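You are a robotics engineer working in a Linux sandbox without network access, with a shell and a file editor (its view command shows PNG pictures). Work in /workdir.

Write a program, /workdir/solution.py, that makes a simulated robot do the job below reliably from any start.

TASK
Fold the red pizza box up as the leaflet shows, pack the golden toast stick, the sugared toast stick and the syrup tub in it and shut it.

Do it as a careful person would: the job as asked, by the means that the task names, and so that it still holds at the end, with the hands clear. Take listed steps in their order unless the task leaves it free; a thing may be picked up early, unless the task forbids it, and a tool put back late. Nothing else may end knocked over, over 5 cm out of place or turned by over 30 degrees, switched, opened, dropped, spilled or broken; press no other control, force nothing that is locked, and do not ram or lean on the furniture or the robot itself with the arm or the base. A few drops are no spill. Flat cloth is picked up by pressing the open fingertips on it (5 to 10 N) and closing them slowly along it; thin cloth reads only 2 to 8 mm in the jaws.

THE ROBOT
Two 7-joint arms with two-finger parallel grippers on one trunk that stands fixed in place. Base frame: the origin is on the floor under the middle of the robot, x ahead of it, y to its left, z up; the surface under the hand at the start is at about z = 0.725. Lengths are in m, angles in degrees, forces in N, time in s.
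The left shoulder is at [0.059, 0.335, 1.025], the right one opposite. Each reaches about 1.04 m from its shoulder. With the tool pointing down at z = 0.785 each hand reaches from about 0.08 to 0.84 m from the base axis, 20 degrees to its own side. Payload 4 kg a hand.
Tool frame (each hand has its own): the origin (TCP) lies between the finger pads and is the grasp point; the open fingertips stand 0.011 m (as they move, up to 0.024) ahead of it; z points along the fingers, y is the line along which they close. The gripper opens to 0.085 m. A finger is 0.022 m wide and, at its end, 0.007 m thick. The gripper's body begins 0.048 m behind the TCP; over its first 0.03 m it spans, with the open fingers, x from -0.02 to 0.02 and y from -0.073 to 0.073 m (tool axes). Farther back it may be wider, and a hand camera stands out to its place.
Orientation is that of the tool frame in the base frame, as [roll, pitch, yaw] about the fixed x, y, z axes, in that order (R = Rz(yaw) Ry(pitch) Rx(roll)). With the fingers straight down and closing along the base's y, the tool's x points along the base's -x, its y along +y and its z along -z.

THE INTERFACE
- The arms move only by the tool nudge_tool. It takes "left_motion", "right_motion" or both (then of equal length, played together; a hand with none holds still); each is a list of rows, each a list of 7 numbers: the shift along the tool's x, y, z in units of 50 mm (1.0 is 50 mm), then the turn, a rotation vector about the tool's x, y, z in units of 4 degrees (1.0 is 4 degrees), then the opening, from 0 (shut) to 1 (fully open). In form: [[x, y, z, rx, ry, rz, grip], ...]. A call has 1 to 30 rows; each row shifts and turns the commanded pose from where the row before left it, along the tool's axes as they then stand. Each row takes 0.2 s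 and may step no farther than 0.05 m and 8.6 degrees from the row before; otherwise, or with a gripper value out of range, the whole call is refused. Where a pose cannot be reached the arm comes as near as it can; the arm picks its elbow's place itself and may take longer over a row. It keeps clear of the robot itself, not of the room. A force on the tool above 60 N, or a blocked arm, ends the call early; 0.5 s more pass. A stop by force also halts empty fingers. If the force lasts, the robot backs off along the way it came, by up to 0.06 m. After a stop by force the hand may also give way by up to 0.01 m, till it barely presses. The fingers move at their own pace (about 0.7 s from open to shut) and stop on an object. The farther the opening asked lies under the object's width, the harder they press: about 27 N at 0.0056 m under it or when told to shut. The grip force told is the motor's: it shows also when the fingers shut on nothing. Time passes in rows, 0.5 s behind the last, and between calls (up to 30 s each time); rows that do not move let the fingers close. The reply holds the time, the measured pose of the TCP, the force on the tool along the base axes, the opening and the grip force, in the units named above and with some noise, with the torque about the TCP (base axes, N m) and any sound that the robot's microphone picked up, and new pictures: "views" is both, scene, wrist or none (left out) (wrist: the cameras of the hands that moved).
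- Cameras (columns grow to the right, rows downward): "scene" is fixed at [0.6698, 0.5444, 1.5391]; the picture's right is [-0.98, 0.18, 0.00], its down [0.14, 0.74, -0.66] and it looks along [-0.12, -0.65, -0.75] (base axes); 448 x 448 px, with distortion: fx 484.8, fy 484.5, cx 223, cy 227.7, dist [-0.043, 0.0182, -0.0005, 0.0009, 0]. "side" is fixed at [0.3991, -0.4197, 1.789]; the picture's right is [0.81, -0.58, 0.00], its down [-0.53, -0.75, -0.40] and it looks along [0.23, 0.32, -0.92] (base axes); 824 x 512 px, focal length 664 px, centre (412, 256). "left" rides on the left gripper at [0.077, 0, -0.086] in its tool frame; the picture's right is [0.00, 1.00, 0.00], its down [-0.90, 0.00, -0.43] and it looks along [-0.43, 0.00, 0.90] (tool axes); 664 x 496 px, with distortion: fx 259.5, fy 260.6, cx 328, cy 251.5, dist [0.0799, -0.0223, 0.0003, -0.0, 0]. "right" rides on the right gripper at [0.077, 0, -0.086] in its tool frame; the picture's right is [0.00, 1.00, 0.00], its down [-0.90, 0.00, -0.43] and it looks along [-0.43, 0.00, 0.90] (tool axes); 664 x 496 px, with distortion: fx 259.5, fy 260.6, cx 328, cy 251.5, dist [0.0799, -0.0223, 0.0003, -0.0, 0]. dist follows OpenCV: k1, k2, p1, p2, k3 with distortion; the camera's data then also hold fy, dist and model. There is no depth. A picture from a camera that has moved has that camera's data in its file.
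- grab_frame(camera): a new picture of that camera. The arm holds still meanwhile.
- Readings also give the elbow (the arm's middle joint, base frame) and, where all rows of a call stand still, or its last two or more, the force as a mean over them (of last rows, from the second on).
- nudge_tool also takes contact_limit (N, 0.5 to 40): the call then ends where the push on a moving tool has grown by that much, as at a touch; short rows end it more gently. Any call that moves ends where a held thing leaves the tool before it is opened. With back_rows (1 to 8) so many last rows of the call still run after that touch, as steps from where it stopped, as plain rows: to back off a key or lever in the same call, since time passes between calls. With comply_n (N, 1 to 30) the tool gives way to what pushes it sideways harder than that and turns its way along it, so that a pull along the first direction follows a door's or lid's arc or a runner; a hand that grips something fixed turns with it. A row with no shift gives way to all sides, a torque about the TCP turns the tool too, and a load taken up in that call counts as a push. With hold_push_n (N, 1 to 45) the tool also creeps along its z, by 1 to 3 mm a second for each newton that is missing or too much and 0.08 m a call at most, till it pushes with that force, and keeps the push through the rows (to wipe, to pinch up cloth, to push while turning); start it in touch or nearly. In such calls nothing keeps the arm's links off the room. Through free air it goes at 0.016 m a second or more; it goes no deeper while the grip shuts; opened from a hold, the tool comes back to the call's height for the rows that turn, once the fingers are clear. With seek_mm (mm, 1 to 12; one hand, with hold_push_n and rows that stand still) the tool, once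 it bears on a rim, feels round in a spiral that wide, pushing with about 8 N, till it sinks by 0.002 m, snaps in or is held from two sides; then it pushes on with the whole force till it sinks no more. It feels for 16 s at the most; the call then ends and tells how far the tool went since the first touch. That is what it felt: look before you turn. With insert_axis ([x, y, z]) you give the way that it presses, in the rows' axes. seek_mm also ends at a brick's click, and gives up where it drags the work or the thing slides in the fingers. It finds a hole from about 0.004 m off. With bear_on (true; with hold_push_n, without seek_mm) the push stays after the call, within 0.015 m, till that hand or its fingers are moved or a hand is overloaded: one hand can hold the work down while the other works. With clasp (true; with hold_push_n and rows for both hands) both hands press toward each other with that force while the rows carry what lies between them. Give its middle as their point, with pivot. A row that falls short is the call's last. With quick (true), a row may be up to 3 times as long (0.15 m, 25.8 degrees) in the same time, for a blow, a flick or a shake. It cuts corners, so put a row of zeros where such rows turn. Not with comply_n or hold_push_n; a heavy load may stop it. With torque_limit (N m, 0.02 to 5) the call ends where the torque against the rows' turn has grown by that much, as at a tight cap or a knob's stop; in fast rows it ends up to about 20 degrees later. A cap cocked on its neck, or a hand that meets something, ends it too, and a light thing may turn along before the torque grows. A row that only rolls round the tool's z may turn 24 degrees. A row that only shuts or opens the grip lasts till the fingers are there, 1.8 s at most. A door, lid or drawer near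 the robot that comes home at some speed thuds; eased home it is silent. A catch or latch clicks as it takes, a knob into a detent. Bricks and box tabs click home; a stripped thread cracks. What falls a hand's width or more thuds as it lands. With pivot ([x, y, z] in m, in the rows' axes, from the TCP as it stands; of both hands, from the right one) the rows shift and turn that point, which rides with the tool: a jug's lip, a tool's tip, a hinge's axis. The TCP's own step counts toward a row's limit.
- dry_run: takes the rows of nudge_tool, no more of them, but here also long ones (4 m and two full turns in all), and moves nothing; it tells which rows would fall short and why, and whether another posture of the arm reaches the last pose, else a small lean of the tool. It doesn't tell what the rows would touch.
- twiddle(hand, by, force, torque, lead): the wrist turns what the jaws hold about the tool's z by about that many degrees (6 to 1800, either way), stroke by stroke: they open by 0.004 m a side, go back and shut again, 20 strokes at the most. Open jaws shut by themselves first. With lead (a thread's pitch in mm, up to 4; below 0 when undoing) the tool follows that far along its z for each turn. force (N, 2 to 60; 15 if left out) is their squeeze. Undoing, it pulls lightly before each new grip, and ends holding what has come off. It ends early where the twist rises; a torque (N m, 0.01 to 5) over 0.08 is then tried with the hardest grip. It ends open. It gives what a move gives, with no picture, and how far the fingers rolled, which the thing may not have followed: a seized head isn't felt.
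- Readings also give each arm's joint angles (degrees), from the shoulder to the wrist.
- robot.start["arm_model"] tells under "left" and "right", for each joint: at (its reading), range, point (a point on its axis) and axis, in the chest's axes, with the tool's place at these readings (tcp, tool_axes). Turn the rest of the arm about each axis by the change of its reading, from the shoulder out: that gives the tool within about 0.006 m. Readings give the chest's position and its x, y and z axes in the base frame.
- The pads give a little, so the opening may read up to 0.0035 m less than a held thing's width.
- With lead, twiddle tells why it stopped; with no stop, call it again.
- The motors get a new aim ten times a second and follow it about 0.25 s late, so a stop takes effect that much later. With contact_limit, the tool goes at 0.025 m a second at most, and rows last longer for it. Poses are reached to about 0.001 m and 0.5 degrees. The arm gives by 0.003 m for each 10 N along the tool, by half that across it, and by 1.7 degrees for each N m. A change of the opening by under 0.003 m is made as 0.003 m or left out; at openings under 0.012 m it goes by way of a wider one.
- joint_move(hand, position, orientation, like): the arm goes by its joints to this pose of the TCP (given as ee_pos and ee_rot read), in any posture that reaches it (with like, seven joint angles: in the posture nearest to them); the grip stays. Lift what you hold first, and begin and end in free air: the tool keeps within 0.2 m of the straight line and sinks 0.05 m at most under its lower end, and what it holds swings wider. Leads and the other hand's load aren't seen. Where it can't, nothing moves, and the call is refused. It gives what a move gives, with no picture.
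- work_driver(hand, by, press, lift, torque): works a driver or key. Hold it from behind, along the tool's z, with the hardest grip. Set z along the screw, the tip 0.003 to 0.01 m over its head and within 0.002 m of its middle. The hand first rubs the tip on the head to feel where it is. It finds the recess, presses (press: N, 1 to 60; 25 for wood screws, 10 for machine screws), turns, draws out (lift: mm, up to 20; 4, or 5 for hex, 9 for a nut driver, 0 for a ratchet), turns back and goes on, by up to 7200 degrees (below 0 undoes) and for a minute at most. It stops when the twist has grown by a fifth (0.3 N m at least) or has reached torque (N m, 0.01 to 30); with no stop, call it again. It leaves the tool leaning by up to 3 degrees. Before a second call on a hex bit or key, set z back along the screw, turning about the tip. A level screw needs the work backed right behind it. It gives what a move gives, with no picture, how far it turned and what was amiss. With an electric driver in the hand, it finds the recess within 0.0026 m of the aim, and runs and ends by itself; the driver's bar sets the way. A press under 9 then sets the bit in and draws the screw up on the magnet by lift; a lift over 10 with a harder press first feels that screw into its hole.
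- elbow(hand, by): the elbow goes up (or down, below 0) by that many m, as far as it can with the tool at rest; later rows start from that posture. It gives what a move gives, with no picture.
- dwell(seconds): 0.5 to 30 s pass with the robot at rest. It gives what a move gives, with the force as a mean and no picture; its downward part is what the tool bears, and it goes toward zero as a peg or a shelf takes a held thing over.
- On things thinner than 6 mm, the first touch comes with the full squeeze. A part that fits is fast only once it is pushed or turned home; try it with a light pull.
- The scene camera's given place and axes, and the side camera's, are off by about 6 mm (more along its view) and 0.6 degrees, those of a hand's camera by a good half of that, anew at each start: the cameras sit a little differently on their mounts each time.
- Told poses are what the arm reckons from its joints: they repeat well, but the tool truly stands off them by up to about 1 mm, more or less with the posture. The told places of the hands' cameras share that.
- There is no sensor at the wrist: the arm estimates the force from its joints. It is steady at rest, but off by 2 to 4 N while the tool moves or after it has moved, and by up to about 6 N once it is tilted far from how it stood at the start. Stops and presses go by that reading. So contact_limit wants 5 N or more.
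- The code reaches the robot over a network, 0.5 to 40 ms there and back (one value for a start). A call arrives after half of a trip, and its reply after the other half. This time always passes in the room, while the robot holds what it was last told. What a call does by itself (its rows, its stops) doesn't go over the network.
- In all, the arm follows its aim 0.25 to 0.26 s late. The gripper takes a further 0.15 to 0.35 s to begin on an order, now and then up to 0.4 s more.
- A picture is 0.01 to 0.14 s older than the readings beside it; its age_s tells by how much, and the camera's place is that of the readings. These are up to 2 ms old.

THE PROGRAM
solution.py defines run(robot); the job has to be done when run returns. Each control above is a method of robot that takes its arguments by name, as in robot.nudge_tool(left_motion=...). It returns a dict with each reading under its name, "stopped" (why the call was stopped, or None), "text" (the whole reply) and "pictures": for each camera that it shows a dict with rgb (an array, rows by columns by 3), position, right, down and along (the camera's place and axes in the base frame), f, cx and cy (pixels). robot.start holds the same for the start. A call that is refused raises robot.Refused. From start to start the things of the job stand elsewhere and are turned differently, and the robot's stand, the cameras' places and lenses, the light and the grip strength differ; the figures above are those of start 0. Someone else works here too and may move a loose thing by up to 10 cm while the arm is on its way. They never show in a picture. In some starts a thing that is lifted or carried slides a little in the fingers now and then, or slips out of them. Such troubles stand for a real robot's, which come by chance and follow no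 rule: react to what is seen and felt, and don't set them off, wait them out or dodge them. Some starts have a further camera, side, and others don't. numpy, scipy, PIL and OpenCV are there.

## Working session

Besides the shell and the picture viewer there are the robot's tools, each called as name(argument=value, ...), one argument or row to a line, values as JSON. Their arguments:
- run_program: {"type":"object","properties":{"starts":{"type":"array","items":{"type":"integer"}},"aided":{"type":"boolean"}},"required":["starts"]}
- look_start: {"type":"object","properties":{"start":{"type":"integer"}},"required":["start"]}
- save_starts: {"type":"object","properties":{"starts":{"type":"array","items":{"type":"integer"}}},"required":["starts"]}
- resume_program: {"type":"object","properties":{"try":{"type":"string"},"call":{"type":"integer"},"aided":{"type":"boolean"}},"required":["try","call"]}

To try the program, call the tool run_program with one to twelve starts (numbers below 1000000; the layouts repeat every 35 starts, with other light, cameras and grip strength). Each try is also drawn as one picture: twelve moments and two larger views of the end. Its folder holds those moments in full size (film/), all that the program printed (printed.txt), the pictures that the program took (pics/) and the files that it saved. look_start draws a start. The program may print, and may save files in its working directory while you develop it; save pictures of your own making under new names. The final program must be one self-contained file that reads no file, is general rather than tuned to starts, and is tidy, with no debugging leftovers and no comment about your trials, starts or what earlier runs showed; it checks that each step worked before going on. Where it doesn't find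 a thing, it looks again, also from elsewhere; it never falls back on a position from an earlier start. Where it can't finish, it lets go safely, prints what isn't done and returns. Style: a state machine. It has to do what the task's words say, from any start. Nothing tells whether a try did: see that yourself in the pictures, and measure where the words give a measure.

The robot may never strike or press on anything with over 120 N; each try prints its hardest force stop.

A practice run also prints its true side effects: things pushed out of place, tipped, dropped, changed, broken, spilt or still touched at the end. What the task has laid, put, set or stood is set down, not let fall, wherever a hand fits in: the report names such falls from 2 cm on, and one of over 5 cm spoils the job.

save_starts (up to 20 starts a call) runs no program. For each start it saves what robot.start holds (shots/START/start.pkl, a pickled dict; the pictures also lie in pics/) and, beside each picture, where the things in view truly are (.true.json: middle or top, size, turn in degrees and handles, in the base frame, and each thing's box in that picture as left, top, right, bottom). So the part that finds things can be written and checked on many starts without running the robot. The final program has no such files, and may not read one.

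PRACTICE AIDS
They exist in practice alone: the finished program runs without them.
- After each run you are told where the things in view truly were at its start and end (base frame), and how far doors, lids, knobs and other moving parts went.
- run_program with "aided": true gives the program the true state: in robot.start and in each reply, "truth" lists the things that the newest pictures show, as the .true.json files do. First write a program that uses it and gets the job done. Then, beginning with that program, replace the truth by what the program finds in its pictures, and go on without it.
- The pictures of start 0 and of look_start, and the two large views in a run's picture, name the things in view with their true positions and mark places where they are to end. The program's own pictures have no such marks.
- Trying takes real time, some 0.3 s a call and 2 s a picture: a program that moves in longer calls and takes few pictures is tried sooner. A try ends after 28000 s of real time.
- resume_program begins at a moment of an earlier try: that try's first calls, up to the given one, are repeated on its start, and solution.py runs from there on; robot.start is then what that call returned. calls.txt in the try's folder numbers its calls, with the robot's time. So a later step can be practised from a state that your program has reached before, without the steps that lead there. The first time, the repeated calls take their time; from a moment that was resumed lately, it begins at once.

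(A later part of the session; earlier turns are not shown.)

```bash
cd /workdir && sed -n 1,420p solution.py
```

```text
"""Fold the red pizza box, pack two toast sticks and a syrup tub in it, and shut it.

Lengths are in mm and angles in degrees. The box's own frame has its origin on the table under the middle
of the base, y toward the lid and z up. Card springs back, so free-standing panels are creased well past
square. One hand pins the card while the other folds; the hand cameras check every step.
"""
import re
from collections import Counter
from itertools import product

import cv2
import numpy as np
from scipy.spatial.transform import Rotation

HANDS = ('left', 'right')
OTHER = {'left': 'right', 'right': 'left'}
TABLE = 725.0


class Snag(Exception):
    """A step went amiss and is to be begun anew."""


class Trouble(Exception):
    """The job cannot be carried through."""


# ---------------------------------------------------------------- geometry

def sind(a):
    return np.sin(np.radians(a))


def cosd(a):
    return np.cos(np.radians(a))


def wrap(a, middle=0):
    return (a - middle + 180) % 360 - 180 + middle


def heading(a):
    return np.array([cosd(a), sind(a), 0.0])


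def bearing(v):
    return np.degrees(np.arctan2(v[1], v[0]))


def turn(rotvec):
    return Rotation.from_rotvec(np.array(rotvec, float), degrees=True).as_matrix()


def tip_ahead(width):
    """How far the fingertips stand ahead of the TCP at this opening."""
    return np.sqrt(57 ** 2 - (width / 2 - 6) ** 2) - 32.8


class Pose:
    """A hand's TCP, the bearing of its camera side, its lean from the vertical (a rotation vector) and its opening."""

    def __init__(self, p, bearing, lean, width):
        self.p, self.lean = np.array(p, float), np.array(lean, float)
        self.bearing, self.width = float(bearing), float(width)
        self.R = turn(self.lean) @ turn((0, 0, self.bearing)) @ np.diag([1.0, -1.0, -1.0])

    @classmethod
    def from_axes(cls, p, R, width):
        axis = np.cross(R[:, 2], (0, 0, 1))
        size = np.linalg.norm(axis)
        lean = axis / max(size, 1e-9) * np.degrees(np.arctan2(size, -R[2, 2]))
        return cls(p, bearing(turn(-lean) @ R[:, 0]), lean, width)

    def toward(self, other, t):
        return Pose(self.p + (other.p - self.p) * t, self.bearing + (other.bearing - self.bearing) * t,
                    self.lean + (other.lean - self.lean) * t, other.width)

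    def but(self, shift=(0, 0, 0), width=None):
        return Pose(self.p + shift, self.bearing, self.lean, self.width if width is None else width)

    def above(self, height):
        """This pose, lifted if need be till the fingertips are `height` over the table."""
        return self.but((0, 0, max(0, TABLE + height - self.tip()[2])))

    def tip(self, at=(0, 0)):
        return self.p + self.R @ (at[0], at[1], tip_ahead(self.width))


class Frame:
    """A frame that lies on the table."""

    def __init__(self, x, y, yaw):
        self.origin, self.yaw, self.R = np.array([x, y, TABLE]), yaw, turn((0, 0, yaw))

    def out(self, p):
        return self.origin + np.asarray(p, float) @ self.R.T

    def into(self, p):
        return (np.asarray(p, float) - self.origin) @ self.R

    def sub(self, x, y, yaw):
        return Frame(*self.out((x, y, 0))[:2], self.yaw + yaw)

    def pose(self, tip, camera, lean=0, toward=0, width=0, at=(0, 0)):
        """The pose that puts the fingertips (the point `at` in their plane) on `tip`."""
        pose = Pose((0, 0, 0), camera + self.yaw, lean * heading(toward + self.yaw + 90), width)
        return pose.but(self.out(tip) - pose.tip(at))


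ROOM = Frame(0, 0, 0)


# ---------------------------------------------------------------- pictures

class View:
    """One picture and its camera, whose told place and axes are off by its `mount` and by the arm's `slack`."""

    def __init__(self, picture, mount):
        self.mount, self.slack = mount, np.zeros(6)
        self.rgb = np.asarray(picture['rgb'], np.float32)
        self.told_place = np.array(picture['position']) * 1000
        self.told_axes = Rotation.from_matrix([picture[k] for k in ('right', 'down', 'along')]).as_matrix()
        self.focal = np.array([picture['f'], picture.get('fy', picture['f'])])
        self.centre = np.array([picture['cx'], picture['cy']])
        self.dist = picture.get('dist', np.zeros(5))
        r, g, b = cv2.split(cv2.GaussianBlur(self.rgb, (0, 0), 0.7))
        self.redness = (r + np.minimum(b, g + 12)) / 2 - g
        self.red_share = self.redness / (r + 8)
        self.dull = np.float32(r - b < 0.22 * np.percentile(r - b, 80))  # the gripper, the floor, the slate
        self.red = (1 - self.dull) * np.clip((self.red_share - 0.13) / 0.08, -1, 1)

    def mask_fingers(self, pose):
        """Count what the camera's own hand covers as dull, however it is lit."""
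        y, z = pose.width / 2, tip_ahead(pose.width)
        outline = np.array([(-11, y, z), (-11, y + 8, z), (-9, y + 14, z - 40), (-9, y + 28, z - 42),
                            (18, 62, -62), (18, 10, -62), (-11, y, z - 40)])
        for side in (-1, 1):
            cv2.fillPoly(self.dull, [np.int32(self.project(pose.p + outline * (1, side, 1) @ pose.R.T))], 1)

    def against_wood(self):
        """Each pixel's warmth, yellowness and lightness, as logarithms, relative to those of the table's wood."""
        logs = np.log(cv2.GaussianBlur(self.rgb, (0, 0), 0.8) + 8)
        tones = np.dstack([logs[..., 0] - logs[..., 2], logs[..., 1] - logs[..., 2], logs.mean(-1)])
        pixels = self.project(table_grid((600, 0), 280, 8, TABLE))
        table = self.sample(tones, pixels)
        wood = self.shows(pixels) & (table[..., 0] > 0.25) & (self.sample(self.red, pixels) < -0.4)
        return tones - np.median(table[wood], 0) if wood.any() else tones

    def camera(self):
        shift, twist = np.split(self.mount + self.slack, 2)
        return self.told_place + shift @ self.told_axes, turn(twist) @ self.told_axes

    def project(self, points):
        place, axes = self.camera()
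        c = (points - place) @ axes.T
        x, y = np.moveaxis(c[..., :2] / np.maximum(c[..., 2:], 1), -1, 0)
        k1, k2, p1, p2, k3 = self.dist
        rr = np.minimum(x * x + y * y, 2.6)
        k = 1 + rr * (k1 + rr * (k2 + rr * k3))
        bent = np.stack([x * k + 2 * p1 * x * y + p2 * (rr + 2 * x * x),
                         y * k + 2 * p2 * x * y + p1 * (rr + 2 * y * y)], -1)
        return bent * self.focal + self.centre

    def shows(self, pixels, border=3):
        return ((pixels >= border) & (pixels < np.array(self.rgb.shape[1::-1]) - border)).all(-1)

    @staticmethod
    def sample(image, pixels):
        return cv2.remap(image, np.clip(pixels, -9, 9999).astype(np.float32), None, cv2.INTER_LINEAR)


def table_grid(centre, half, cell, z):
    """Points of a square, level grid; rows run along y and columns along x."""
    steps = np.arange(-round(half / cell), round(half / cell) + 1) * cell
    x, y = np.meshgrid(centre[0] + steps, centre[1] + steps)
    return np.dstack([x, y, np.full_like(x, z, float)])


def spun(image, angle):
    """A grid image turned about its middle, from x toward y."""
    middle = (image.shape[0] - 1) / 2
    return cv2.warpAffine(image, cv2.getRotationMatrix2D((middle, middle), -float(angle), 1), image.shape[:2])


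def best_match(evidence, template, angles):
    """The highest correlation of the turned template with the evidence: (score, row, column, angle)."""
    found = []
    for angle in angles:
        score = cv2.filter2D(evidence, -1, spun(template, angle), borderType=cv2.BORDER_CONSTANT)
        row, column = np.unravel_index(score.argmax(), score.shape)
        found.append((score[row, column], row, column, angle))
    return max(found)


# ---------------------------------------------------------------- the card

CARD = 3.0
SIDES = {-1: 'left', 1: 'right'}
ENDS = {-1: 'front', 1: 'back'}
MOUNT_SPREAD, SLACK_SPREAD = (4, 4, 6, 0.35, 0.35, 0.35), (0.7, 0.7, 0.7, 0.1, 0.1, 0.1)


class Panel:
    """A convex piece of the flat blank. Its outline begins with the two ends of its crease."""

    def __init__(self, parent, outline):
        self.parent = parent
        corners = np.c_[np.array(outline, float), np.zeros(len(outline))]
        runs = np.roll(corners, -1, 0) - corners
        lengths = np.linalg.norm(runs, axis=1)
        normals = np.cross(runs / lengths[:, None], (0, 0, 1))
        normals *= np.sign((corners[0] - corners.mean(0)) @ normals[0])
        self.hinge, self.axis = corners[0] + (0, 0, CARD / 2), np.cross((0, 0, 1), normals[0])
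        self.planes = np.r_[[(0, 0, 1), (0, 0, -1)], normals]
        self.offsets = np.r_[CARD, 0, (corners * normals).sum(1)]
        self.red_planes = np.arange(len(self.planes)) < (3 if parent else 99)
        self.edges = np.concatenate([np.full(max(1, int(n / 5)), i) for i, n in enumerate(lengths)])
        shares = np.concatenate([(np.arange(n) + 1) / (n + 1) for n in np.bincount(self.edges)])
        self.rim = corners[self.edges] + shares[:, None] * runs[self.edges]
        self.rim_normals = normals[self.edges]


def cut_blank():
    def strip(parent, y0, x0, y1, x1):
        return Panel(parent, [(-x0, y0), (x0, y0), (x1, y1), (-x1, y1)])

    panels = {'base': strip(None, -81.5, 76.5, 81.5, 76.5),
              'front wall': strip('base', -81.5, 78.5, -133, 78.5),
              'wall top': strip('front wall', -133, 73.5, -140, 73.5),
              'inner wall': strip('wall top', -140, 73.5, -188, 71.5),
              'back wall': strip('base', 81.5, 77, 133, 77),
              'lid': strip('back wall', 133, 71.5, 286, 71.5),
              'flap': strip('lid', 286, 67, 328, 56)}
    side = np.array([(76.5, -78.5), (76.5, 78.5), (127.5, 78.5), (127.5, -78.5)])
    ear = np.array([(79.5, 78.5), (125.7, 78.5), (125.7, 117), (116.3, 137.2), (79.5, 137.2)])
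    wing = np.array([(71.5, 139), (71.5, 279), (115, 263), (115, 187), (106, 169), (96, 154.4), (85, 144)])
    tab = np.array([(25, -188), (59, -188), (57, -191), (27, -191)])
    for s, name in SIDES.items():
        panels[f'{name} tab'] = Panel('inner wall', tab * (s, 1))
        panels[f'{name} side'] = Panel('base', side * (s, 1))
        panels[f'{name} wing'] = Panel('lid', wing * (s, 1))
        for t, end in ENDS.items():
            panels[f'{name} {end} ear'] = Panel(f'{name} side', ear * (s, t))
    for panel in panels.values():
        if panel.parent:
            child = panel.hinge - (0, 0, CARD / 2)
            parent = panels[panel.parent]
            parent.red_planes |= np.abs(parent.planes @ child - parent.offsets) < 0.1
    return panels


PANELS = cut_blank()


class Card:
    """The box as it is believed to be: `state` holds its x, y and yaw and the fold of each panel."""

    def __init__(self, x, y, yaw):
        self.state = {'x': x, 'y': y, 'yaw': yaw, **dict.fromkeys(PANELS, 0.0)}

    @property
    def frame(self):
        return Frame(self.state['x'], self.state['y'], self.state['yaw'])

    def put(self, frame):
        self.state.update(x=frame.origin[0], y=frame.origin[1], yaw=frame.yaw)

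    def placed(self):
        """Each panel's turn and shift, from the flat blank to the room."""
        frame = self.frame
        places = {None: (frame.R, frame.origin)}
        for name, panel in PANELS.items():
            R, shift = places[panel.parent]
            fold = turn(panel.axis * self.state[name])
            places[name] = R @ fold, shift + R @ (panel.hinge - fold @ panel.hinge)
        return places

    def cast(self, eye, targets):
        """For rays from the eye through the targets (depth 1): the first hit's depth, and whether it is red."""
        depth, red = np.full(len(targets), np.inf), np.zeros(len(targets), bool)
        places = self.placed()
        for name, panel in PANELS.items():
            R, shift = places[name]
            rate = (targets - eye) @ R @ panel.planes.T
            t = (panel.offsets - panel.planes @ ((eye - shift) @ R)) / np.where(rate == 0, 1e-9, rate)
            entries = np.where(rate < 0, t, -np.inf)
            enter = entries.max(1)
            hit = (enter < np.where(rate >= 0, t, np.inf).min(1)) & (enter < depth)
            depth[hit], red[hit] = enter[hit], panel.red_planes[entries.argmax(1)[hit]]
        return depth, red

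    def borders(self, view):
        """The points at which this view should show a red face end: panel names, places on the blank, normals."""
        eye, places = view.camera()[0], self.placed()
        names, flat, points, normals = [], [], [], []
        for name, panel in PANELS.items():
            R, shift = places[name]
            near = CARD * (((eye - shift) @ R)[2] > CARD / 2)
            creased = panel.red_planes[2 + panel.edges]
            rim = np.r_[panel.rim + (0, 0, near), panel.rim[creased] + (0, 0, CARD - near)]
            rays = rim @ R.T + shift - eye
            outward = np.r_[panel.rim_normals, panel.rim_normals[creased]] @ R.T
            across = np.cross(rays, np.cross(outward, R[:, 2]))
            across *= np.sign((across * outward).sum(1, keepdims=True))
            across /= np.linalg.norm(across, axis=1, keepdims=True) + 1e-9
            names += [name] * len(rim)
            flat.append(rim), points.append(rays + eye), normals.append(across)
        names, flat, points, normals = np.array(names), np.vstack(flat), np.vstack(points), np.vstack(normals)
        pixel = np.linalg.norm(points - eye, axis=1, keepdims=True) / view.focal[0]
        depth, red = self.cast(eye, np.vstack([points + k * pixel * normals for k in (-0.3, -2.5, 0.7, 2.2)]))
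        depth, red = depth.reshape(4, -1), red.reshape(4, -1)
        keep = red[0] & red[1] & ~red[2] & ~red[3] & (depth[0] > 0.985) & view.shows(view.project(points))
        return names[keep], flat[keep], normals[keep]

    def locate(self, names, flat):
        points, places = np.zeros_like(flat), self.placed()
        for name in set(names):
            points[names == name] = flat[names == name] @ places[name][0].T + places[name][1]
        return points

    def observe(self, view, reach):
        """Seek each border within `reach` pixels of where it should be."""
        names, flat, normals = self.borders(view)
        if not len(names):
            return None
        points = self.locate(names, flat)
        pixels = view.project(points)
        along = view.project(points + np.cross(points - view.camera()[0], normals) / 300) - pixels
        across = along[:, ::-1] * (1, -1) / np.linalg.norm(along, axis=1, keepdims=True)
        across *= np.sign((across * (view.project(points + normals) - pixels)).sum(1, keepdims=True))
        steps = np.arange(-reach - 3, reach + 3.1, 0.5)
        lines = pixels[:, None] + steps[None, :, None] * across[:, None]
        redness, share = view.sample(view.redness, lines), view.sample(view.red_share, lines)
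        inner, outer = slice(0, -12), slice(12, None)
        fall = np.maximum(redness[:, 4:-8] - redness[:, 8:-4], 0)
        real = (share[:, inner] > 0.15) & (redness[:, 9:-3] < 0.62 * redness[:, inner]) & view.shows(lines[:, outer], 0)
        offsets = steps[6:-6]
        best = (fall * real * np.exp(-(offsets / (reach + 1)) ** 2)).argmax(1)
        near = np.abs(offsets - offsets[best][:, None]) <= 1.01
        weight = near * fall ** 2 + 1e-9
        offset = (weight * offsets).sum(1) / weight.sum(1)
        hidden = view.sample(view.dull, lines[:, [len(steps) // 2 - 5, len(steps) // 2 + 6]]).max(1) > 0.5
        return {'names': names, 'flat': flat, 'across': across, 'seen': pixels + offset[:, None] * across,
                'found': real[np.arange(len(best)), best], 'offset': offset, 'hidden': hidden}

    def fit(self, views, folds=(), mounts=(), reaches=(20, 12, 7, 4, 3, 2), without=()):
        """Fit the box's place, the named folds and the given camera mounts to the red borders in the views."""
        slots = [(self.state, key, 30) for key in ('x', 'y', 'yaw')] + [(self.state, name, 5) for name in folds]
        if mounts:
            slots += [(mount, i, spread) for mount in mounts for i, spread in enumerate(MOUNT_SPREAD)]
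            slots += [(view.slack, i, spread) for view in views for i, spread in enumerate(SLACK_SPREAD)]
        prior = np.array([store[key] if store is self.state else 0 for store, key, _ in slots])
        stiffness = 1 / np.array([spread for _, _, spread in slots]) ** 2
        for reach in reaches:
            sightings = [(view, seen) for view in views if (seen := self.observe(view, reach))]
            if not sightings:
                return
            for _, seen in sightings:
                seen['found'] &= ~np.isin(seen['names'], without)

            def misses():
                return np.concatenate([((s['seen'] - view.project(self.locate(s['names'], s['flat']))) * s['across'])
                                       .sum(1)[s['found']] for view, s in sightings])

            miss, slopes = misses(), []
            for store, key, _ in slots:
                store[key] += 0.05
                slopes.append((miss - misses()) / 0.05)
                store[key] -= 0.05
            slopes, step = np.array(slopes).T, np.zeros(len(slots))
            pull = stiffness * (prior - [store[key] for store, key, _ in slots])
            for scale in (0.6, 0.4, 0.25, 0.25):
                weighted = slopes.T / (1 + ((miss - slopes @ step) / (scale * reach)) ** 2) ** 2
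                step = np.linalg.solve(weighted @ slopes + np.diag(stiffness), weighted @ miss + pull)
            for (store, key, _), change in zip(slots, step):
                store[key] += change

    def agreement(self, view, reach=2):
        """How many borders the view bears out, and how many it belies."""
        seen = self.observe(view, reach)
        return (seen['found'].sum(), (~seen['found'] & ~seen['hidden']).sum()) if seen else (0, 0)

    def merit(self, view):
        """How well the box accounts for the view, by its borders and by the red that it covers."""
        covered = np.zeros(view.red.shape, np.uint8)
        for name, (R, shift) in list(self.placed().items())[1:]:
            outline = view.project((PANELS[name].rim + (0, 0, CARD / 2)) @ R.T + shift)
            cv2.fillPoly(covered, [np.int32(16 * outline)], 1, shift=4)
        found, missed = self.agreement(view, 3)
        return found - missed + view.red[covered > 0].sum() / 30

    def measure(self, view, folds):
        """Fit the box to one view, trying each of the named folds at every angle. Tell whether the fit is sound."""
        moving = list(folds)
        for name, panel in PANELS.items():
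            moving += [name] * (panel.parent in moving)
        self.fit([view], without=moving)
        for _ in range(3):
            for name in folds:
                merits = {self.state[name]: self.merit(view) + 5}
                for angle in range(-23 if 'ear' in name else 1, 125, 4):
                    self.state[name] = angle
                    merits[angle] = self.merit(view)
                self.state[name] = max(merits, key=merits.get)
            bent = [name for name in PANELS if name in moving or abs(self.state[name]) > 5 or 'ear' in name]
            self.fit([view], bent, reaches=(9, 6, 4, 3, 2))
            found, missed = self.agreement(view)
            if found > 8 * missed:
                break
        return found > 40 and found > 2.5 * missed

    def search(self, views, centre, half, turns):
        """Match the box's outline, as folded, anywhere near `centre` and at any of these yaws."""
        cell, frame = 5, self.frame
        grid = table_grid(centre, half + 340, cell, TABLE + CARD)
        evidence = np.zeros(grid.shape[:2], np.float32)
        for view in views:
            pixels = view.project(grid)
            evidence += view.shows(pixels) * view.sample(view.red, pixels)
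        own = frame.out(table_grid((0, 0), 360, cell, CARD))
```

run_program(
  starts=[112,113,114,115,116,117,118,119,120,121,122,123],
  aided=false,
)

```text
start 112: the program ran to its end; ended at 763 s after 407 calls; force stops 0; side effects: none; picture: runs/080_start112/film.png
truly, at the start (base frame, m): red pizza box middle [0.57, -0.15, 0.726], turned 143.0 degrees; golden toast stick middle [0.547, 0.172, 0.743], turned -75.0 degrees; red pizza box inside top [0.569, -0.151, 0.728], turned 143.0 degrees; sugared toast stick middle [0.606, 0.183, 0.743], turned -84.0 degrees; syrup tub middle [0.67, 0.195, 0.747], turned -79.0 degrees; red pizza box back wall middle [0.506, -0.236, 0.726], turned to -0.0 degrees (shut 90.0, open 0.0); red pizza box right back ear middle [0.424, -0.175, 0.726], turned to 0.0 degrees (shut 90.0, open 0.0); red pizza box right side middle [0.488, -0.089, 0.726], turned to -0.0 degrees (shut 90.0, open 0.0); red pizza box left back ear middle [0.588, -0.296, 0.726], turned to 0.0 degrees (shut 90.0, open 0.0); red pizza box lid middle [0.445, -0.318, 0.726], turned to 0.0 degrees (shut 90.0, open 0.0); red pizza box right lid wing middle [0.37, -0.266, 0.726], turned to 0.0 degrees (shut 90.0, open 0.0); red pizza box left side middle [0.652, -0.211, 0.726], turned to -0.0 degrees (shut 90.0, open 0.0); red pizza box left lid wing middle [0.517, -0.375, 0.726], turned to 0.0 degrees (shut 90.0, open 0.0); purple straw middle [0.67, 0.35, 0.8], turned 0.0 degrees; red pizza box front wall middle [0.634, -0.064, 0.726], turned to -0.0 degrees (shut 90.0, open 0.0); serving slate middle [0.611, 0.184, 0.729], turned -79.0 degrees
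truly, at the end (base frame, m): red pizza box middle [0.515, -0.067, 0.726], turned 178.0 degrees; golden toast stick middle [0.563, -0.071, 0.738], turned -94.0 degrees; red pizza box inside top [0.515, -0.069, 0.728], turned 178.0 degrees; sugared toast stick middle [0.52, -0.065, 0.738], turned -92.0 degrees; syrup tub middle [0.478, -0.064, 0.742], turned 9.0 degrees; red pizza box lid middle [0.515, -0.073, 0.777], turned to 92.0 degrees (shut 90.0, open 0.0); red pizza box right lid wing middle [0.446, -0.067, 0.758], turned to 96.6 degrees (shut 90.0, open 0.0); red pizza box wall top middle [0.518, 0.012, 0.778], turned to 87.7 degrees (shut 90.0, open 0.0); red pizza box right side middle [0.439, -0.064, 0.752], turned to 89.2 degrees (shut 90.0, open 0.0); red pizza box right back ear middle [0.464, -0.143, 0.752], turned to 89.5 degrees (shut 90.0, open 0.0); red pizza box lid flap middle [0.518, 0.004, 0.756], turned to 87.8 degrees (shut 90.0, open 0.0); red pizza box right front ear middle [0.471, 0.013, 0.752], turned to 89.6 degrees (shut 90.0, open 0.0); red pizza box back wall middle [0.512, -0.149, 0.752], turned to 88.3 degrees (shut 90.0, open 0.0); red pizza box inner wall middle [0.518, 0.008, 0.753], turned to 91.5 degrees (shut 90.0, open 0.0); red pizza box front wall middle [0.519, 0.015, 0.752], turned to 89.4 degrees (shut 90.0, open 0.0); red pizza box left lid wing middle [0.587, -0.073, 0.757], turned to 90.9 degrees (shut 90.0, open 0.0)
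truly, parts that move: red pizza box back wall turns from 90 (shut) to 0 (open) degrees: -0 at the start, -1.4 to 90.5 on the way, 88.3 at the end; red pizza box right back ear turns from 90 (shut) to 0 (open) degrees: 0 at the start, -22 to 159.6 on the way, 89.5 at the end; red pizza box right side turns from 90 (shut) to 0 (open) degrees: -0 at the start, -0 to 144.2 on the way, 89.2 at the end; red pizza box left back ear turns from 90 (shut) to 0 (open) degrees: 0 at the start, -15.9 to 148.8 on the way, 89.5 at the end; red pizza box lid turns from 90 (shut) to 0 (open) degrees: 0 at the start, -1.7 to 92 on the way, 92 at the end; red pizza box right lid wing turns from 90 (shut) to 0 (open) degrees: 0 at the start, 0 to 165.3 on the way, 96.6 at the end; red pizza box left side turns from 90 (shut) to 0 (open) degrees: -0 at the start, -0 to 141.9 on the way, 89.5 at the end; red pizza box left lid wing turns from 90 (shut) to 0 (open) degrees: 0 at the start, 0 to 163.5 on the way, 90.9 at the end
The box is folded, packed and shut.

start 113: the program ran to its end; ended at 735 s after 386 calls; force stops 0; side effects: none; picture: runs/080_start113/film.png
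truly, at the start (base frame, m): red pizza box middle [0.648, -0.164, 0.726], turned 168.0 degrees; golden toast stick middle [0.728, 0.124, 0.743], turned 97.0 degrees; red pizza box inside top [0.648, -0.165, 0.728], turned 168.0 degrees; sugared toast stick middle [0.668, 0.121, 0.743], turned 88.0 degrees; syrup tub middle [0.603, 0.117, 0.747], turned 93.0 degrees; purple straw middle [0.62, 0.25, 0.8], turned 0.0 degrees; yellow straw middle [0.67, 0.25, 0.8], turned 0.0 degrees; red pizza box right back ear middle [0.526, -0.248, 0.726], turned to 0.0 degrees (shut 90.0, open 0.0); red pizza box right lid wing middle [0.515, -0.354, 0.726], turned to 0.0 degrees (shut 90.0, open 0.0); green straw middle [0.72, 0.25, 0.8], turned 0.0 degrees; red pizza box right side middle [0.548, -0.143, 0.726], turned to -0.0 degrees (shut 90.0, open 0.0); purple straw cap middle [0.605, 0.32, 0.735], turned -90.0 degrees; red pizza box back wall middle [0.626, -0.269, 0.726], turned to -0.0 degrees (shut 90.0, open 0.0); straw holder middle [0.67, 0.25, 0.741], turned 0.0 degrees; red pizza box lid middle [0.606, -0.369, 0.726], turned to 0.0 degrees (shut 90.0, open 0.0); serving slate middle [0.663, 0.121, 0.729], turned 93.0 degrees
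truly, at the end (base frame, m): red pizza box middle [0.513, -0.066, 0.726], turned 178.0 degrees; golden toast stick middle [0.562, -0.071, 0.738], turned 86.0 degrees; red pizza box inside top [0.513, -0.068, 0.728], turned 178.0 degrees; sugared toast stick middle [0.519, -0.066, 0.738], turned 87.0 degrees; syrup tub middle [0.476, -0.065, 0.742], turned -180.0 degrees; red pizza box lid middle [0.513, -0.073, 0.776], turned to 92.3 degrees (shut 90.0, open 0.0); red pizza box right lid wing middle [0.443, -0.067, 0.757], turned to 96.0 degrees (shut 90.0, open 0.0); red pizza box wall top middle [0.516, 0.012, 0.778], turned to 90.0 degrees (shut 90.0, open 0.0); red pizza box right side middle [0.436, -0.063, 0.752], turned to 89.3 degrees (shut 90.0, open 0.0); red pizza box right back ear middle [0.461, -0.143, 0.752], turned to 89.5 degrees (shut 90.0, open 0.0); red pizza box lid flap middle [0.516, 0.004, 0.754], turned to 87.6 degrees (shut 90.0, open 0.0); red pizza box right front ear middle [0.469, 0.014, 0.752], turned to 89.6 degrees (shut 90.0, open 0.0); purple straw middle [0.62, 0.25, 0.8], turned 0.0 degrees; red pizza box back wall middle [0.509, -0.148, 0.752], turned to 88.4 degrees (shut 90.0, open 0.0); red pizza box inner wall middle [0.516, 0.008, 0.752], turned to 89.3 degrees (shut 90.0, open 0.0); red pizza box front wall middle [0.516, 0.016, 0.752], turned to 89.4 degrees (shut 90.0, open 0.0)
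truly, parts that move: red pizza box right back ear turns from 90 (shut) to 0 (open) degrees: 0 at the start, -21.3 to 162.9 on the way, 89.5 at the end; red pizza box right lid wing turns from 90 (shut) to 0 (open) degrees: 0 at the start, 0 to 164.4 on the way, 96 at the end; red pizza box right side turns from 90 (shut) to 0 (open) degrees: -0 at the start, -0 to 143.9 on the way, 89.3 at the end; red pizza box back wall turns from 90 (shut) to 0 (open) degrees: -0 at the start, -1.6 to 90.6 on the way, 88.4 at the end; red pizza box lid turns from 90 (shut) to 0 (open) degrees: 0 at the start, -0.3 to 92.3 on the way, 92.3 at the end; red pizza box left side turns from 90 (shut) to 0 (open) degrees: -0 at the start, -0 to 142.7 on the way, 89.4 at the end; red pizza box left back ear turns from 90 (shut) to 0 (open) degrees: 0 at the start, -17.9 to 148.6 on the way, 89.5 at the end; red pizza box front wall turns from 90 (shut) to 0 (open) degrees: -0 at the start, -0 to 90.7 on the way, 89.4 at the end
The box is folded, packed and shut.

start 114: the program ran to its end; ended at 738 s after 385 calls; force stops 0; side effects: none; picture: runs/080_start114/film.png
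truly, at the start (base frame, m): red pizza box middle [0.613, -0.119, 0.726], turned -157.0 degrees; golden toast stick middle [0.742, 0.112, 0.743], turned 75.0 degrees; red pizza box inside top [0.614, -0.12, 0.728], turned -157.0 degrees; sugared toast stick middle [0.685, 0.132, 0.743], turned 66.0 degrees; syrup tub middle [0.624, 0.154, 0.747], turned 71.0 degrees; red pizza box right back ear middle [0.561, -0.257, 0.726], turned to 0.0 degrees (shut 90.0, open 0.0); red pizza box right lid wing middle [0.611, -0.35, 0.726], turned to 0.0 degrees (shut 90.0, open 0.0); purple straw middle [0.67, 0.3, 0.8], turned 0.0 degrees; red pizza box back wall middle [0.655, -0.217, 0.726], turned to -0.0 degrees (shut 90.0, open 0.0); red pizza box right side middle [0.519, -0.158, 0.726], turned to -0.0 degrees (shut 90.0, open 0.0); red pizza box inner wall middle [0.549, 0.033, 0.726], turned to 0.0 degrees (shut 90.0, open 0.0); red pizza box lid middle [0.694, -0.311, 0.726], turned to 0.0 degrees (shut 90.0, open 0.0); serving slate middle [0.68, 0.134, 0.729], turned 71.0 degrees; yellow straw middle [0.72, 0.3, 0.8], turned 0.0 degrees; red pizza box wall top middle [0.56, 0.007, 0.726], turned to -0.0 degrees (shut 90.0, open 0.0); red pizza box front wall middle [0.571, -0.02, 0.726], turned to -0.0 degrees (shut 90.0, open 0.0)
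truly, at the end (base frame, m): red pizza box middle [0.514, -0.066, 0.726], turned 178.0 degrees; golden toast stick middle [0.563, -0.069, 0.738], turned 86.0 degrees; red pizza box inside top [0.514, -0.068, 0.728], turned 178.0 degrees; sugared toast stick middle [0.519, -0.065, 0.738], turned 88.0 degrees; syrup tub middle [0.476, -0.065, 0.742], turned 159.0 degrees; red pizza box lid middle [0.514, -0.073, 0.777], turned to 92.8 degrees (shut 90.0, open 0.0); red pizza box right lid wing middle [0.445, -0.068, 0.757], turned to 97.1 degrees (shut 90.0, open 0.0); red pizza box wall top middle [0.517, 0.012, 0.778], turned to 87.2 degrees (shut 90.0, open 0.0); red pizza box right side middle [0.438, -0.064, 0.752], turned to 89.3 degrees (shut 90.0, open 0.0); red pizza box right back ear middle [0.464, -0.143, 0.752], turned to 89.4 degrees (shut 90.0, open 0.0); red pizza box lid flap middle [0.517, 0.004, 0.755], turned to 86.9 degrees (shut 90.0, open 0.0); red pizza box right front ear middle [0.469, 0.014, 0.752], turned to 89.6 degrees (shut 90.0, open 0.0); red pizza box back wall middle [0.512, -0.149, 0.752], turned to 87.6 degrees (shut 90.0, open 0.0); red pizza box inner wall middle [0.517, 0.009, 0.753], turned to 91.9 degrees (shut 90.0, open 0.0); red pizza box front wall middle [0.517, 0.016, 0.752], turned to 89.4 degrees (shut 90.0, open 0.0); red pizza box left lid wing middle [0.586, -0.072, 0.757], turned to 91.3 degrees (shut 90.0, open 0.0)
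truly, parts that move: red pizza box right back ear turns from 90 (shut) to 0 (open) degrees: 0 at the start, -23.3 to 159.2 on the way, 89.4 at the end; red pizza box right lid wing turns from 90 (shut) to 0 (open) degrees: 0 at the start, 0 to 165.9 on the way, 97.1 at the end; red pizza box back wall turns from 90 (shut) to 0 (open) degrees: -0 at the start, -1.6 to 90.5 on the way, 87.6 at the end; red pizza box right side turns from 90 (shut) to 0 (open) degrees: -0 at the start, -0 to 144.7 on the way, 89.3 at the end; red pizza box inner wall turns from 90 (shut) to 0 (open) degrees: 0 at the start, 0 to 121.3 on the way, 91.9 at the end; red pizza box lid turns from 90 (shut) to 0 (open) degrees: 0 at the start, -0.6 to 92.8 on the way, 92.8 at the end; red pizza box wall top turns from 90 (shut) to 0 (open) degrees: -0 at the start, -0 to 88.6 on the way, 87.2 at the end; red pizza box front wall turns from 90 (shut) to 0 (open) degrees: -0 at the start, -0.1 to 90.7 on the way, 89.4 at the end
The box is folded, packed and shut.

start 115: the program ran to its end; ended at 739 s after 388 calls; force stops 0; side effects: none; picture: runs/080_start115/film.png
truly, at the start (base frame, m): red pizza box middle [0.588, -0.243, 0.726], turned -162.0 degrees; golden toast stick middle [0.608, 0.126, 0.743], turned 100.0 degrees; red pizza box inside top [0.589, -0.245, 0.728], turned -162.0 degrees; sugared toast stick middle [0.549, 0.119, 0.743], turned 91.0 degrees; syrup tub middle [0.484, 0.112, 0.747], turned 96.0 degrees; purple straw middle [0.57, 0.25, 0.8], turned 0.0 degrees; yellow straw middle [0.62, 0.25, 0.8], turned 0.0 degrees; green straw middle [0.67, 0.25, 0.8], turned 0.0 degrees; serving slate middle [0.544, 0.119, 0.729], turned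 96.0 degrees; straw holder middle [0.62, 0.25, 0.741], turned 0.0 degrees; red pizza box right side middle [0.491, -0.274, 0.726], turned to -0.0 degrees (shut 90.0, open 0.0); purple straw cap middle [0.555, 0.32, 0.735], turned -90.0 degrees; red pizza box right back ear middle [0.524, -0.376, 0.726], turned to 0.0 degrees (shut 90.0, open 0.0); green straw cap middle [0.62, 0.32, 0.735], turned -90.0 degrees; red pizza box right front ear middle [0.458, -0.172, 0.726], turned to -0.0 degrees (shut 90.0, open 0.0); red pizza box back wall middle [0.621, -0.345, 0.726], turned to -0.0 degrees (shut 90.0, open 0.0)
truly, at the end (base frame, m): red pizza box middle [0.515, -0.084, 0.726], turned 179.0 degrees; golden toast stick middle [0.565, -0.088, 0.738], turned 88.0 degrees; red pizza box inside top [0.514, -0.086, 0.728], turned 179.0 degrees; sugared toast stick middle [0.52, -0.085, 0.738], turned 89.0 degrees; syrup tub middle [0.475, -0.084, 0.742], turned -174.0 degrees; red pizza box lid middle [0.514, -0.091, 0.777], turned to 92.2 degrees (shut 90.0, open 0.0); purple straw middle [0.57, 0.25, 0.8], turned 0.0 degrees; red pizza box right lid wing middle [0.445, -0.086, 0.758], turned to 96.2 degrees (shut 90.0, open 0.0); red pizza box wall top middle [0.516, -0.006, 0.778], turned to 89.3 degrees (shut 90.0, open 0.0); red pizza box right side middle [0.438, -0.083, 0.752], turned to 89.3 degrees (shut 90.0, open 0.0); red pizza box right back ear middle [0.465, -0.162, 0.752], turned to 89.5 degrees (shut 90.0, open 0.0); red pizza box lid flap middle [0.516, -0.014, 0.756], turned to 87.6 degrees (shut 90.0, open 0.0); red pizza box right front ear middle [0.468, -0.005, 0.752], turned to 89.6 degrees (shut 90.0, open 0.0); red pizza box back wall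 middle [0.513, -0.167, 0.752], turned to 88.0 degrees (shut 90.0, open 0.0); yellow straw middle [0.62, 0.25, 0.8], turned 0.0 degrees; red pizza box inner wall middle [0.516, -0.009, 0.752], turned to 89.9 degrees (shut 90.0, open 0.0)
truly, parts that move: red pizza box right side turns from 90 (shut) to 0 (open) degrees: -0 at the start, -0 to 145.3 on the way, 89.3 at the end; red pizza box right back ear turns from 90 (shut) to 0 (open) degrees: 0 at the start, -25.1 to 164 on the way, 89.5 at the end; red pizza box right front ear turns from 90 (shut) to 0 (open) degrees: -0 at the start, -25.1 to 154.6 on the way, 89.6 at the end; red pizza box back wall turns from 90 (shut) to 0 (open) degrees: -0 at the start, -1.6 to 90.5 on the way, 88 at the end; red pizza box front wall turns from 90 (shut) to 0 (open) degrees: -0 at the start, -0.1 to 90.7 on the way, 89.4 at the end; red pizza box wall top turns from 90 (shut) to 0 (open) degrees: -0 at the start, -0 to 91.4 on the way, 89.3 at the end; red pizza box left side turns from 90 (shut) to 0 (open) degrees: -0 at the start, -0 to 141.9 on the way, 89.3 at the end; red pizza box left back ear turns from 90 (shut) to 0 (open) degrees: 0 at the start, -15.1 to 148.6 on the way, 89.5 at the end
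The box is folded, packed and shut.

start 116: the program ran to its end; ended at 730 s after 386 calls; force stops 0; side effects: none; picture: runs/080_start116/film.png
truly, at the start (base frame, m): red pizza box middle [0.562, -0.142, 0.726], turned 174.0 degrees; golden toast stick middle [0.657, 0.131, 0.743], turned 85.0 degrees; red pizza box inside top [0.562, -0.144, 0.728], turned 174.0 degrees; sugared toast stick middle [0.598, 0.14, 0.743], turned 76.0 degrees; syrup tub middle [0.533, 0.15, 0.747], turned 81.0 degrees; red pizza box right back ear middle [0.449, -0.237, 0.726], turned to 0.0 degrees (shut 90.0, open 0.0); red pizza box back wall middle [0.55, -0.249, 0.726], turned to -0.0 degrees (shut 90.0, open 0.0); red pizza box right side middle [0.46, -0.131, 0.726], turned to -0.0 degrees (shut 90.0, open 0.0); red pizza box right lid wing middle [0.448, -0.343, 0.726], turned to 0.0 degrees (shut 90.0, open 0.0); red pizza box lid middle [0.539, -0.35, 0.726], turned to 0.0 degrees (shut 90.0, open 0.0); red pizza box left back ear middle [0.652, -0.259, 0.726], turned to 0.0 degrees (shut 90.0, open 0.0); red pizza box left side middle [0.663, -0.153, 0.726], turned to -0.0 degrees (shut 90.0, open 0.0); red pizza box right front ear middle [0.472, -0.024, 0.726], turned to -0.0 degrees (shut 90.0, open 0.0); red pizza box front wall middle [0.573, -0.035, 0.726], turned to -0.0 degrees (shut 90.0, open 0.0); red pizza box left lid wing middle [0.63, -0.363, 0.726], turned to 0.0 degrees (shut 90.0, open 0.0); purple straw middle [0.62, 0.35, 0.8], turned 0.0 degrees
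truly, at the end (base frame, m): red pizza box middle [0.511, -0.065, 0.726], turned 178.0 degrees; golden toast stick middle [0.559, -0.068, 0.738], turned 86.0 degrees; red pizza box inside top [0.511, -0.067, 0.728], turned 178.0 degrees; sugared toast stick middle [0.515, -0.066, 0.738], turned 88.0 degrees; syrup tub middle [0.473, -0.065, 0.742], turned 169.0 degrees; red pizza box lid middle [0.511, -0.072, 0.778], turned to 91.9 degrees (shut 90.0, open 0.0); red pizza box right lid wing middle [0.441, -0.066, 0.758], turned to 96.3 degrees (shut 90.0, open 0.0); red pizza box wall top middle [0.514, 0.014, 0.778], turned to 88.0 degrees (shut 90.0, open 0.0); red pizza box right side middle [0.435, -0.062, 0.752], turned to 89.2 degrees (shut 90.0, open 0.0); red pizza box right back ear middle [0.46, -0.141, 0.752], turned to 90.1 degrees (shut 90.0, open 0.0); red pizza box lid flap middle [0.514, 0.005, 0.757], turned to 87.8 degrees (shut 90.0, open 0.0); red pizza box right front ear middle [0.467, 0.015, 0.752], turned to 89.6 degrees (shut 90.0, open 0.0); red pizza box back wall middle [0.509, -0.147, 0.752], turned to 87.9 degrees (shut 90.0, open 0.0); red pizza box inner wall middle [0.514, 0.01, 0.753], turned to 91.2 degrees (shut 90.0, open 0.0); red pizza box front wall middle [0.514, 0.017, 0.752], turned to 89.4 degrees (shut 90.0, open 0.0); red pizza box left lid wing middle [0.583, -0.071, 0.758], turned to 91.0 degrees (shut 90.0, open 0.0)
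truly, parts that move: red pizza box right back ear turns from 90 (shut) to 0 (open) degrees: 0 at the start, -23 to 163.6 on the way, 90.1 at the end; red pizza box back wall turns from 90 (shut) to 0 (open) degrees: -0 at the start, -1.5 to 90.6 on the way, 87.9 at the end; red pizza box right side turns from 90 (shut) to 0 (open) degrees: -0 at the start, -0 to 144.5 on the way, 89.2 at the end; red pizza box right lid wing turns from 90 (shut) to 0 (open) degrees: 0 at the start, 0 to 164.6 on the way, 96.3 at the end; red pizza box lid turns from 90 (shut) to 0 (open) degrees: 0 at the start, -0.8 to 91.9 on the way, 91.9 at the end; red pizza box left back ear turns from 90 (shut) to 0 (open) degrees: 0 at the start, -16.2 to 147.6 on the way, 89.4 at the end; red pizza box left side turns from 90 (shut) to 0 (open) degrees: -0 at the start, -0 to 142.1 on the way, 89.2 at the end; red pizza box right front ear turns from 90 (shut) to 0 (open) degrees: -0 at the start, -23.1 to 156.7 on the way, 89.6 at the end
The box is folded, packed and shut.

start 117: the program ran to its end; ended at 718 s after 389 calls; force stops 0; side effects: none; picture: runs/080_start117/film.png
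truly, at the start (base frame, m): red pizza box middle [0.618, -0.196, 0.726], turned 155.0 degrees; golden toast stick middle [0.516, 0.18, 0.743], turned -118.0 degrees; red pizza box inside top [0.617, -0.197, 0.728], turned 155.0 degrees; sugared toast stick middle [0.567, 0.147, 0.743], turned -127.0 degrees; syrup tub middle [0.622, 0.113, 0.747], turned -122.0 degrees; purple straw middle [0.62, 0.3, 0.8], turned 0.0 degrees; red pizza box right side middle [0.525, -0.153, 0.726], turned to -0.0 degrees (shut 90.0, open 0.0); red pizza box right back ear middle [0.481, -0.25, 0.726], turned to 0.0 degrees (shut 90.0, open 0.0); yellow straw middle [0.67, 0.3, 0.8], turned 0.0 degrees; red pizza box back wall middle [0.573, -0.293, 0.726], turned to -0.0 degrees (shut 90.0, open 0.0); red pizza box right front ear middle [0.57, -0.055, 0.726], turned to -0.0 degrees (shut 90.0, open 0.0); serving slate middle [0.571, 0.145, 0.729], turned -122.0 degrees; green straw middle [0.72, 0.3, 0.8], turned 0.0 degrees; red pizza box right lid wing middle [0.446, -0.351, 0.726], turned to 0.0 degrees (shut 90.0, open 0.0); red pizza box front wall middle [0.662, -0.098, 0.726], turned to -0.0 degrees (shut 90.0, open 0.0); red pizza box lid middle [0.531, -0.386, 0.726], turned to 0.0 degrees (shut 90.0, open 0.0)
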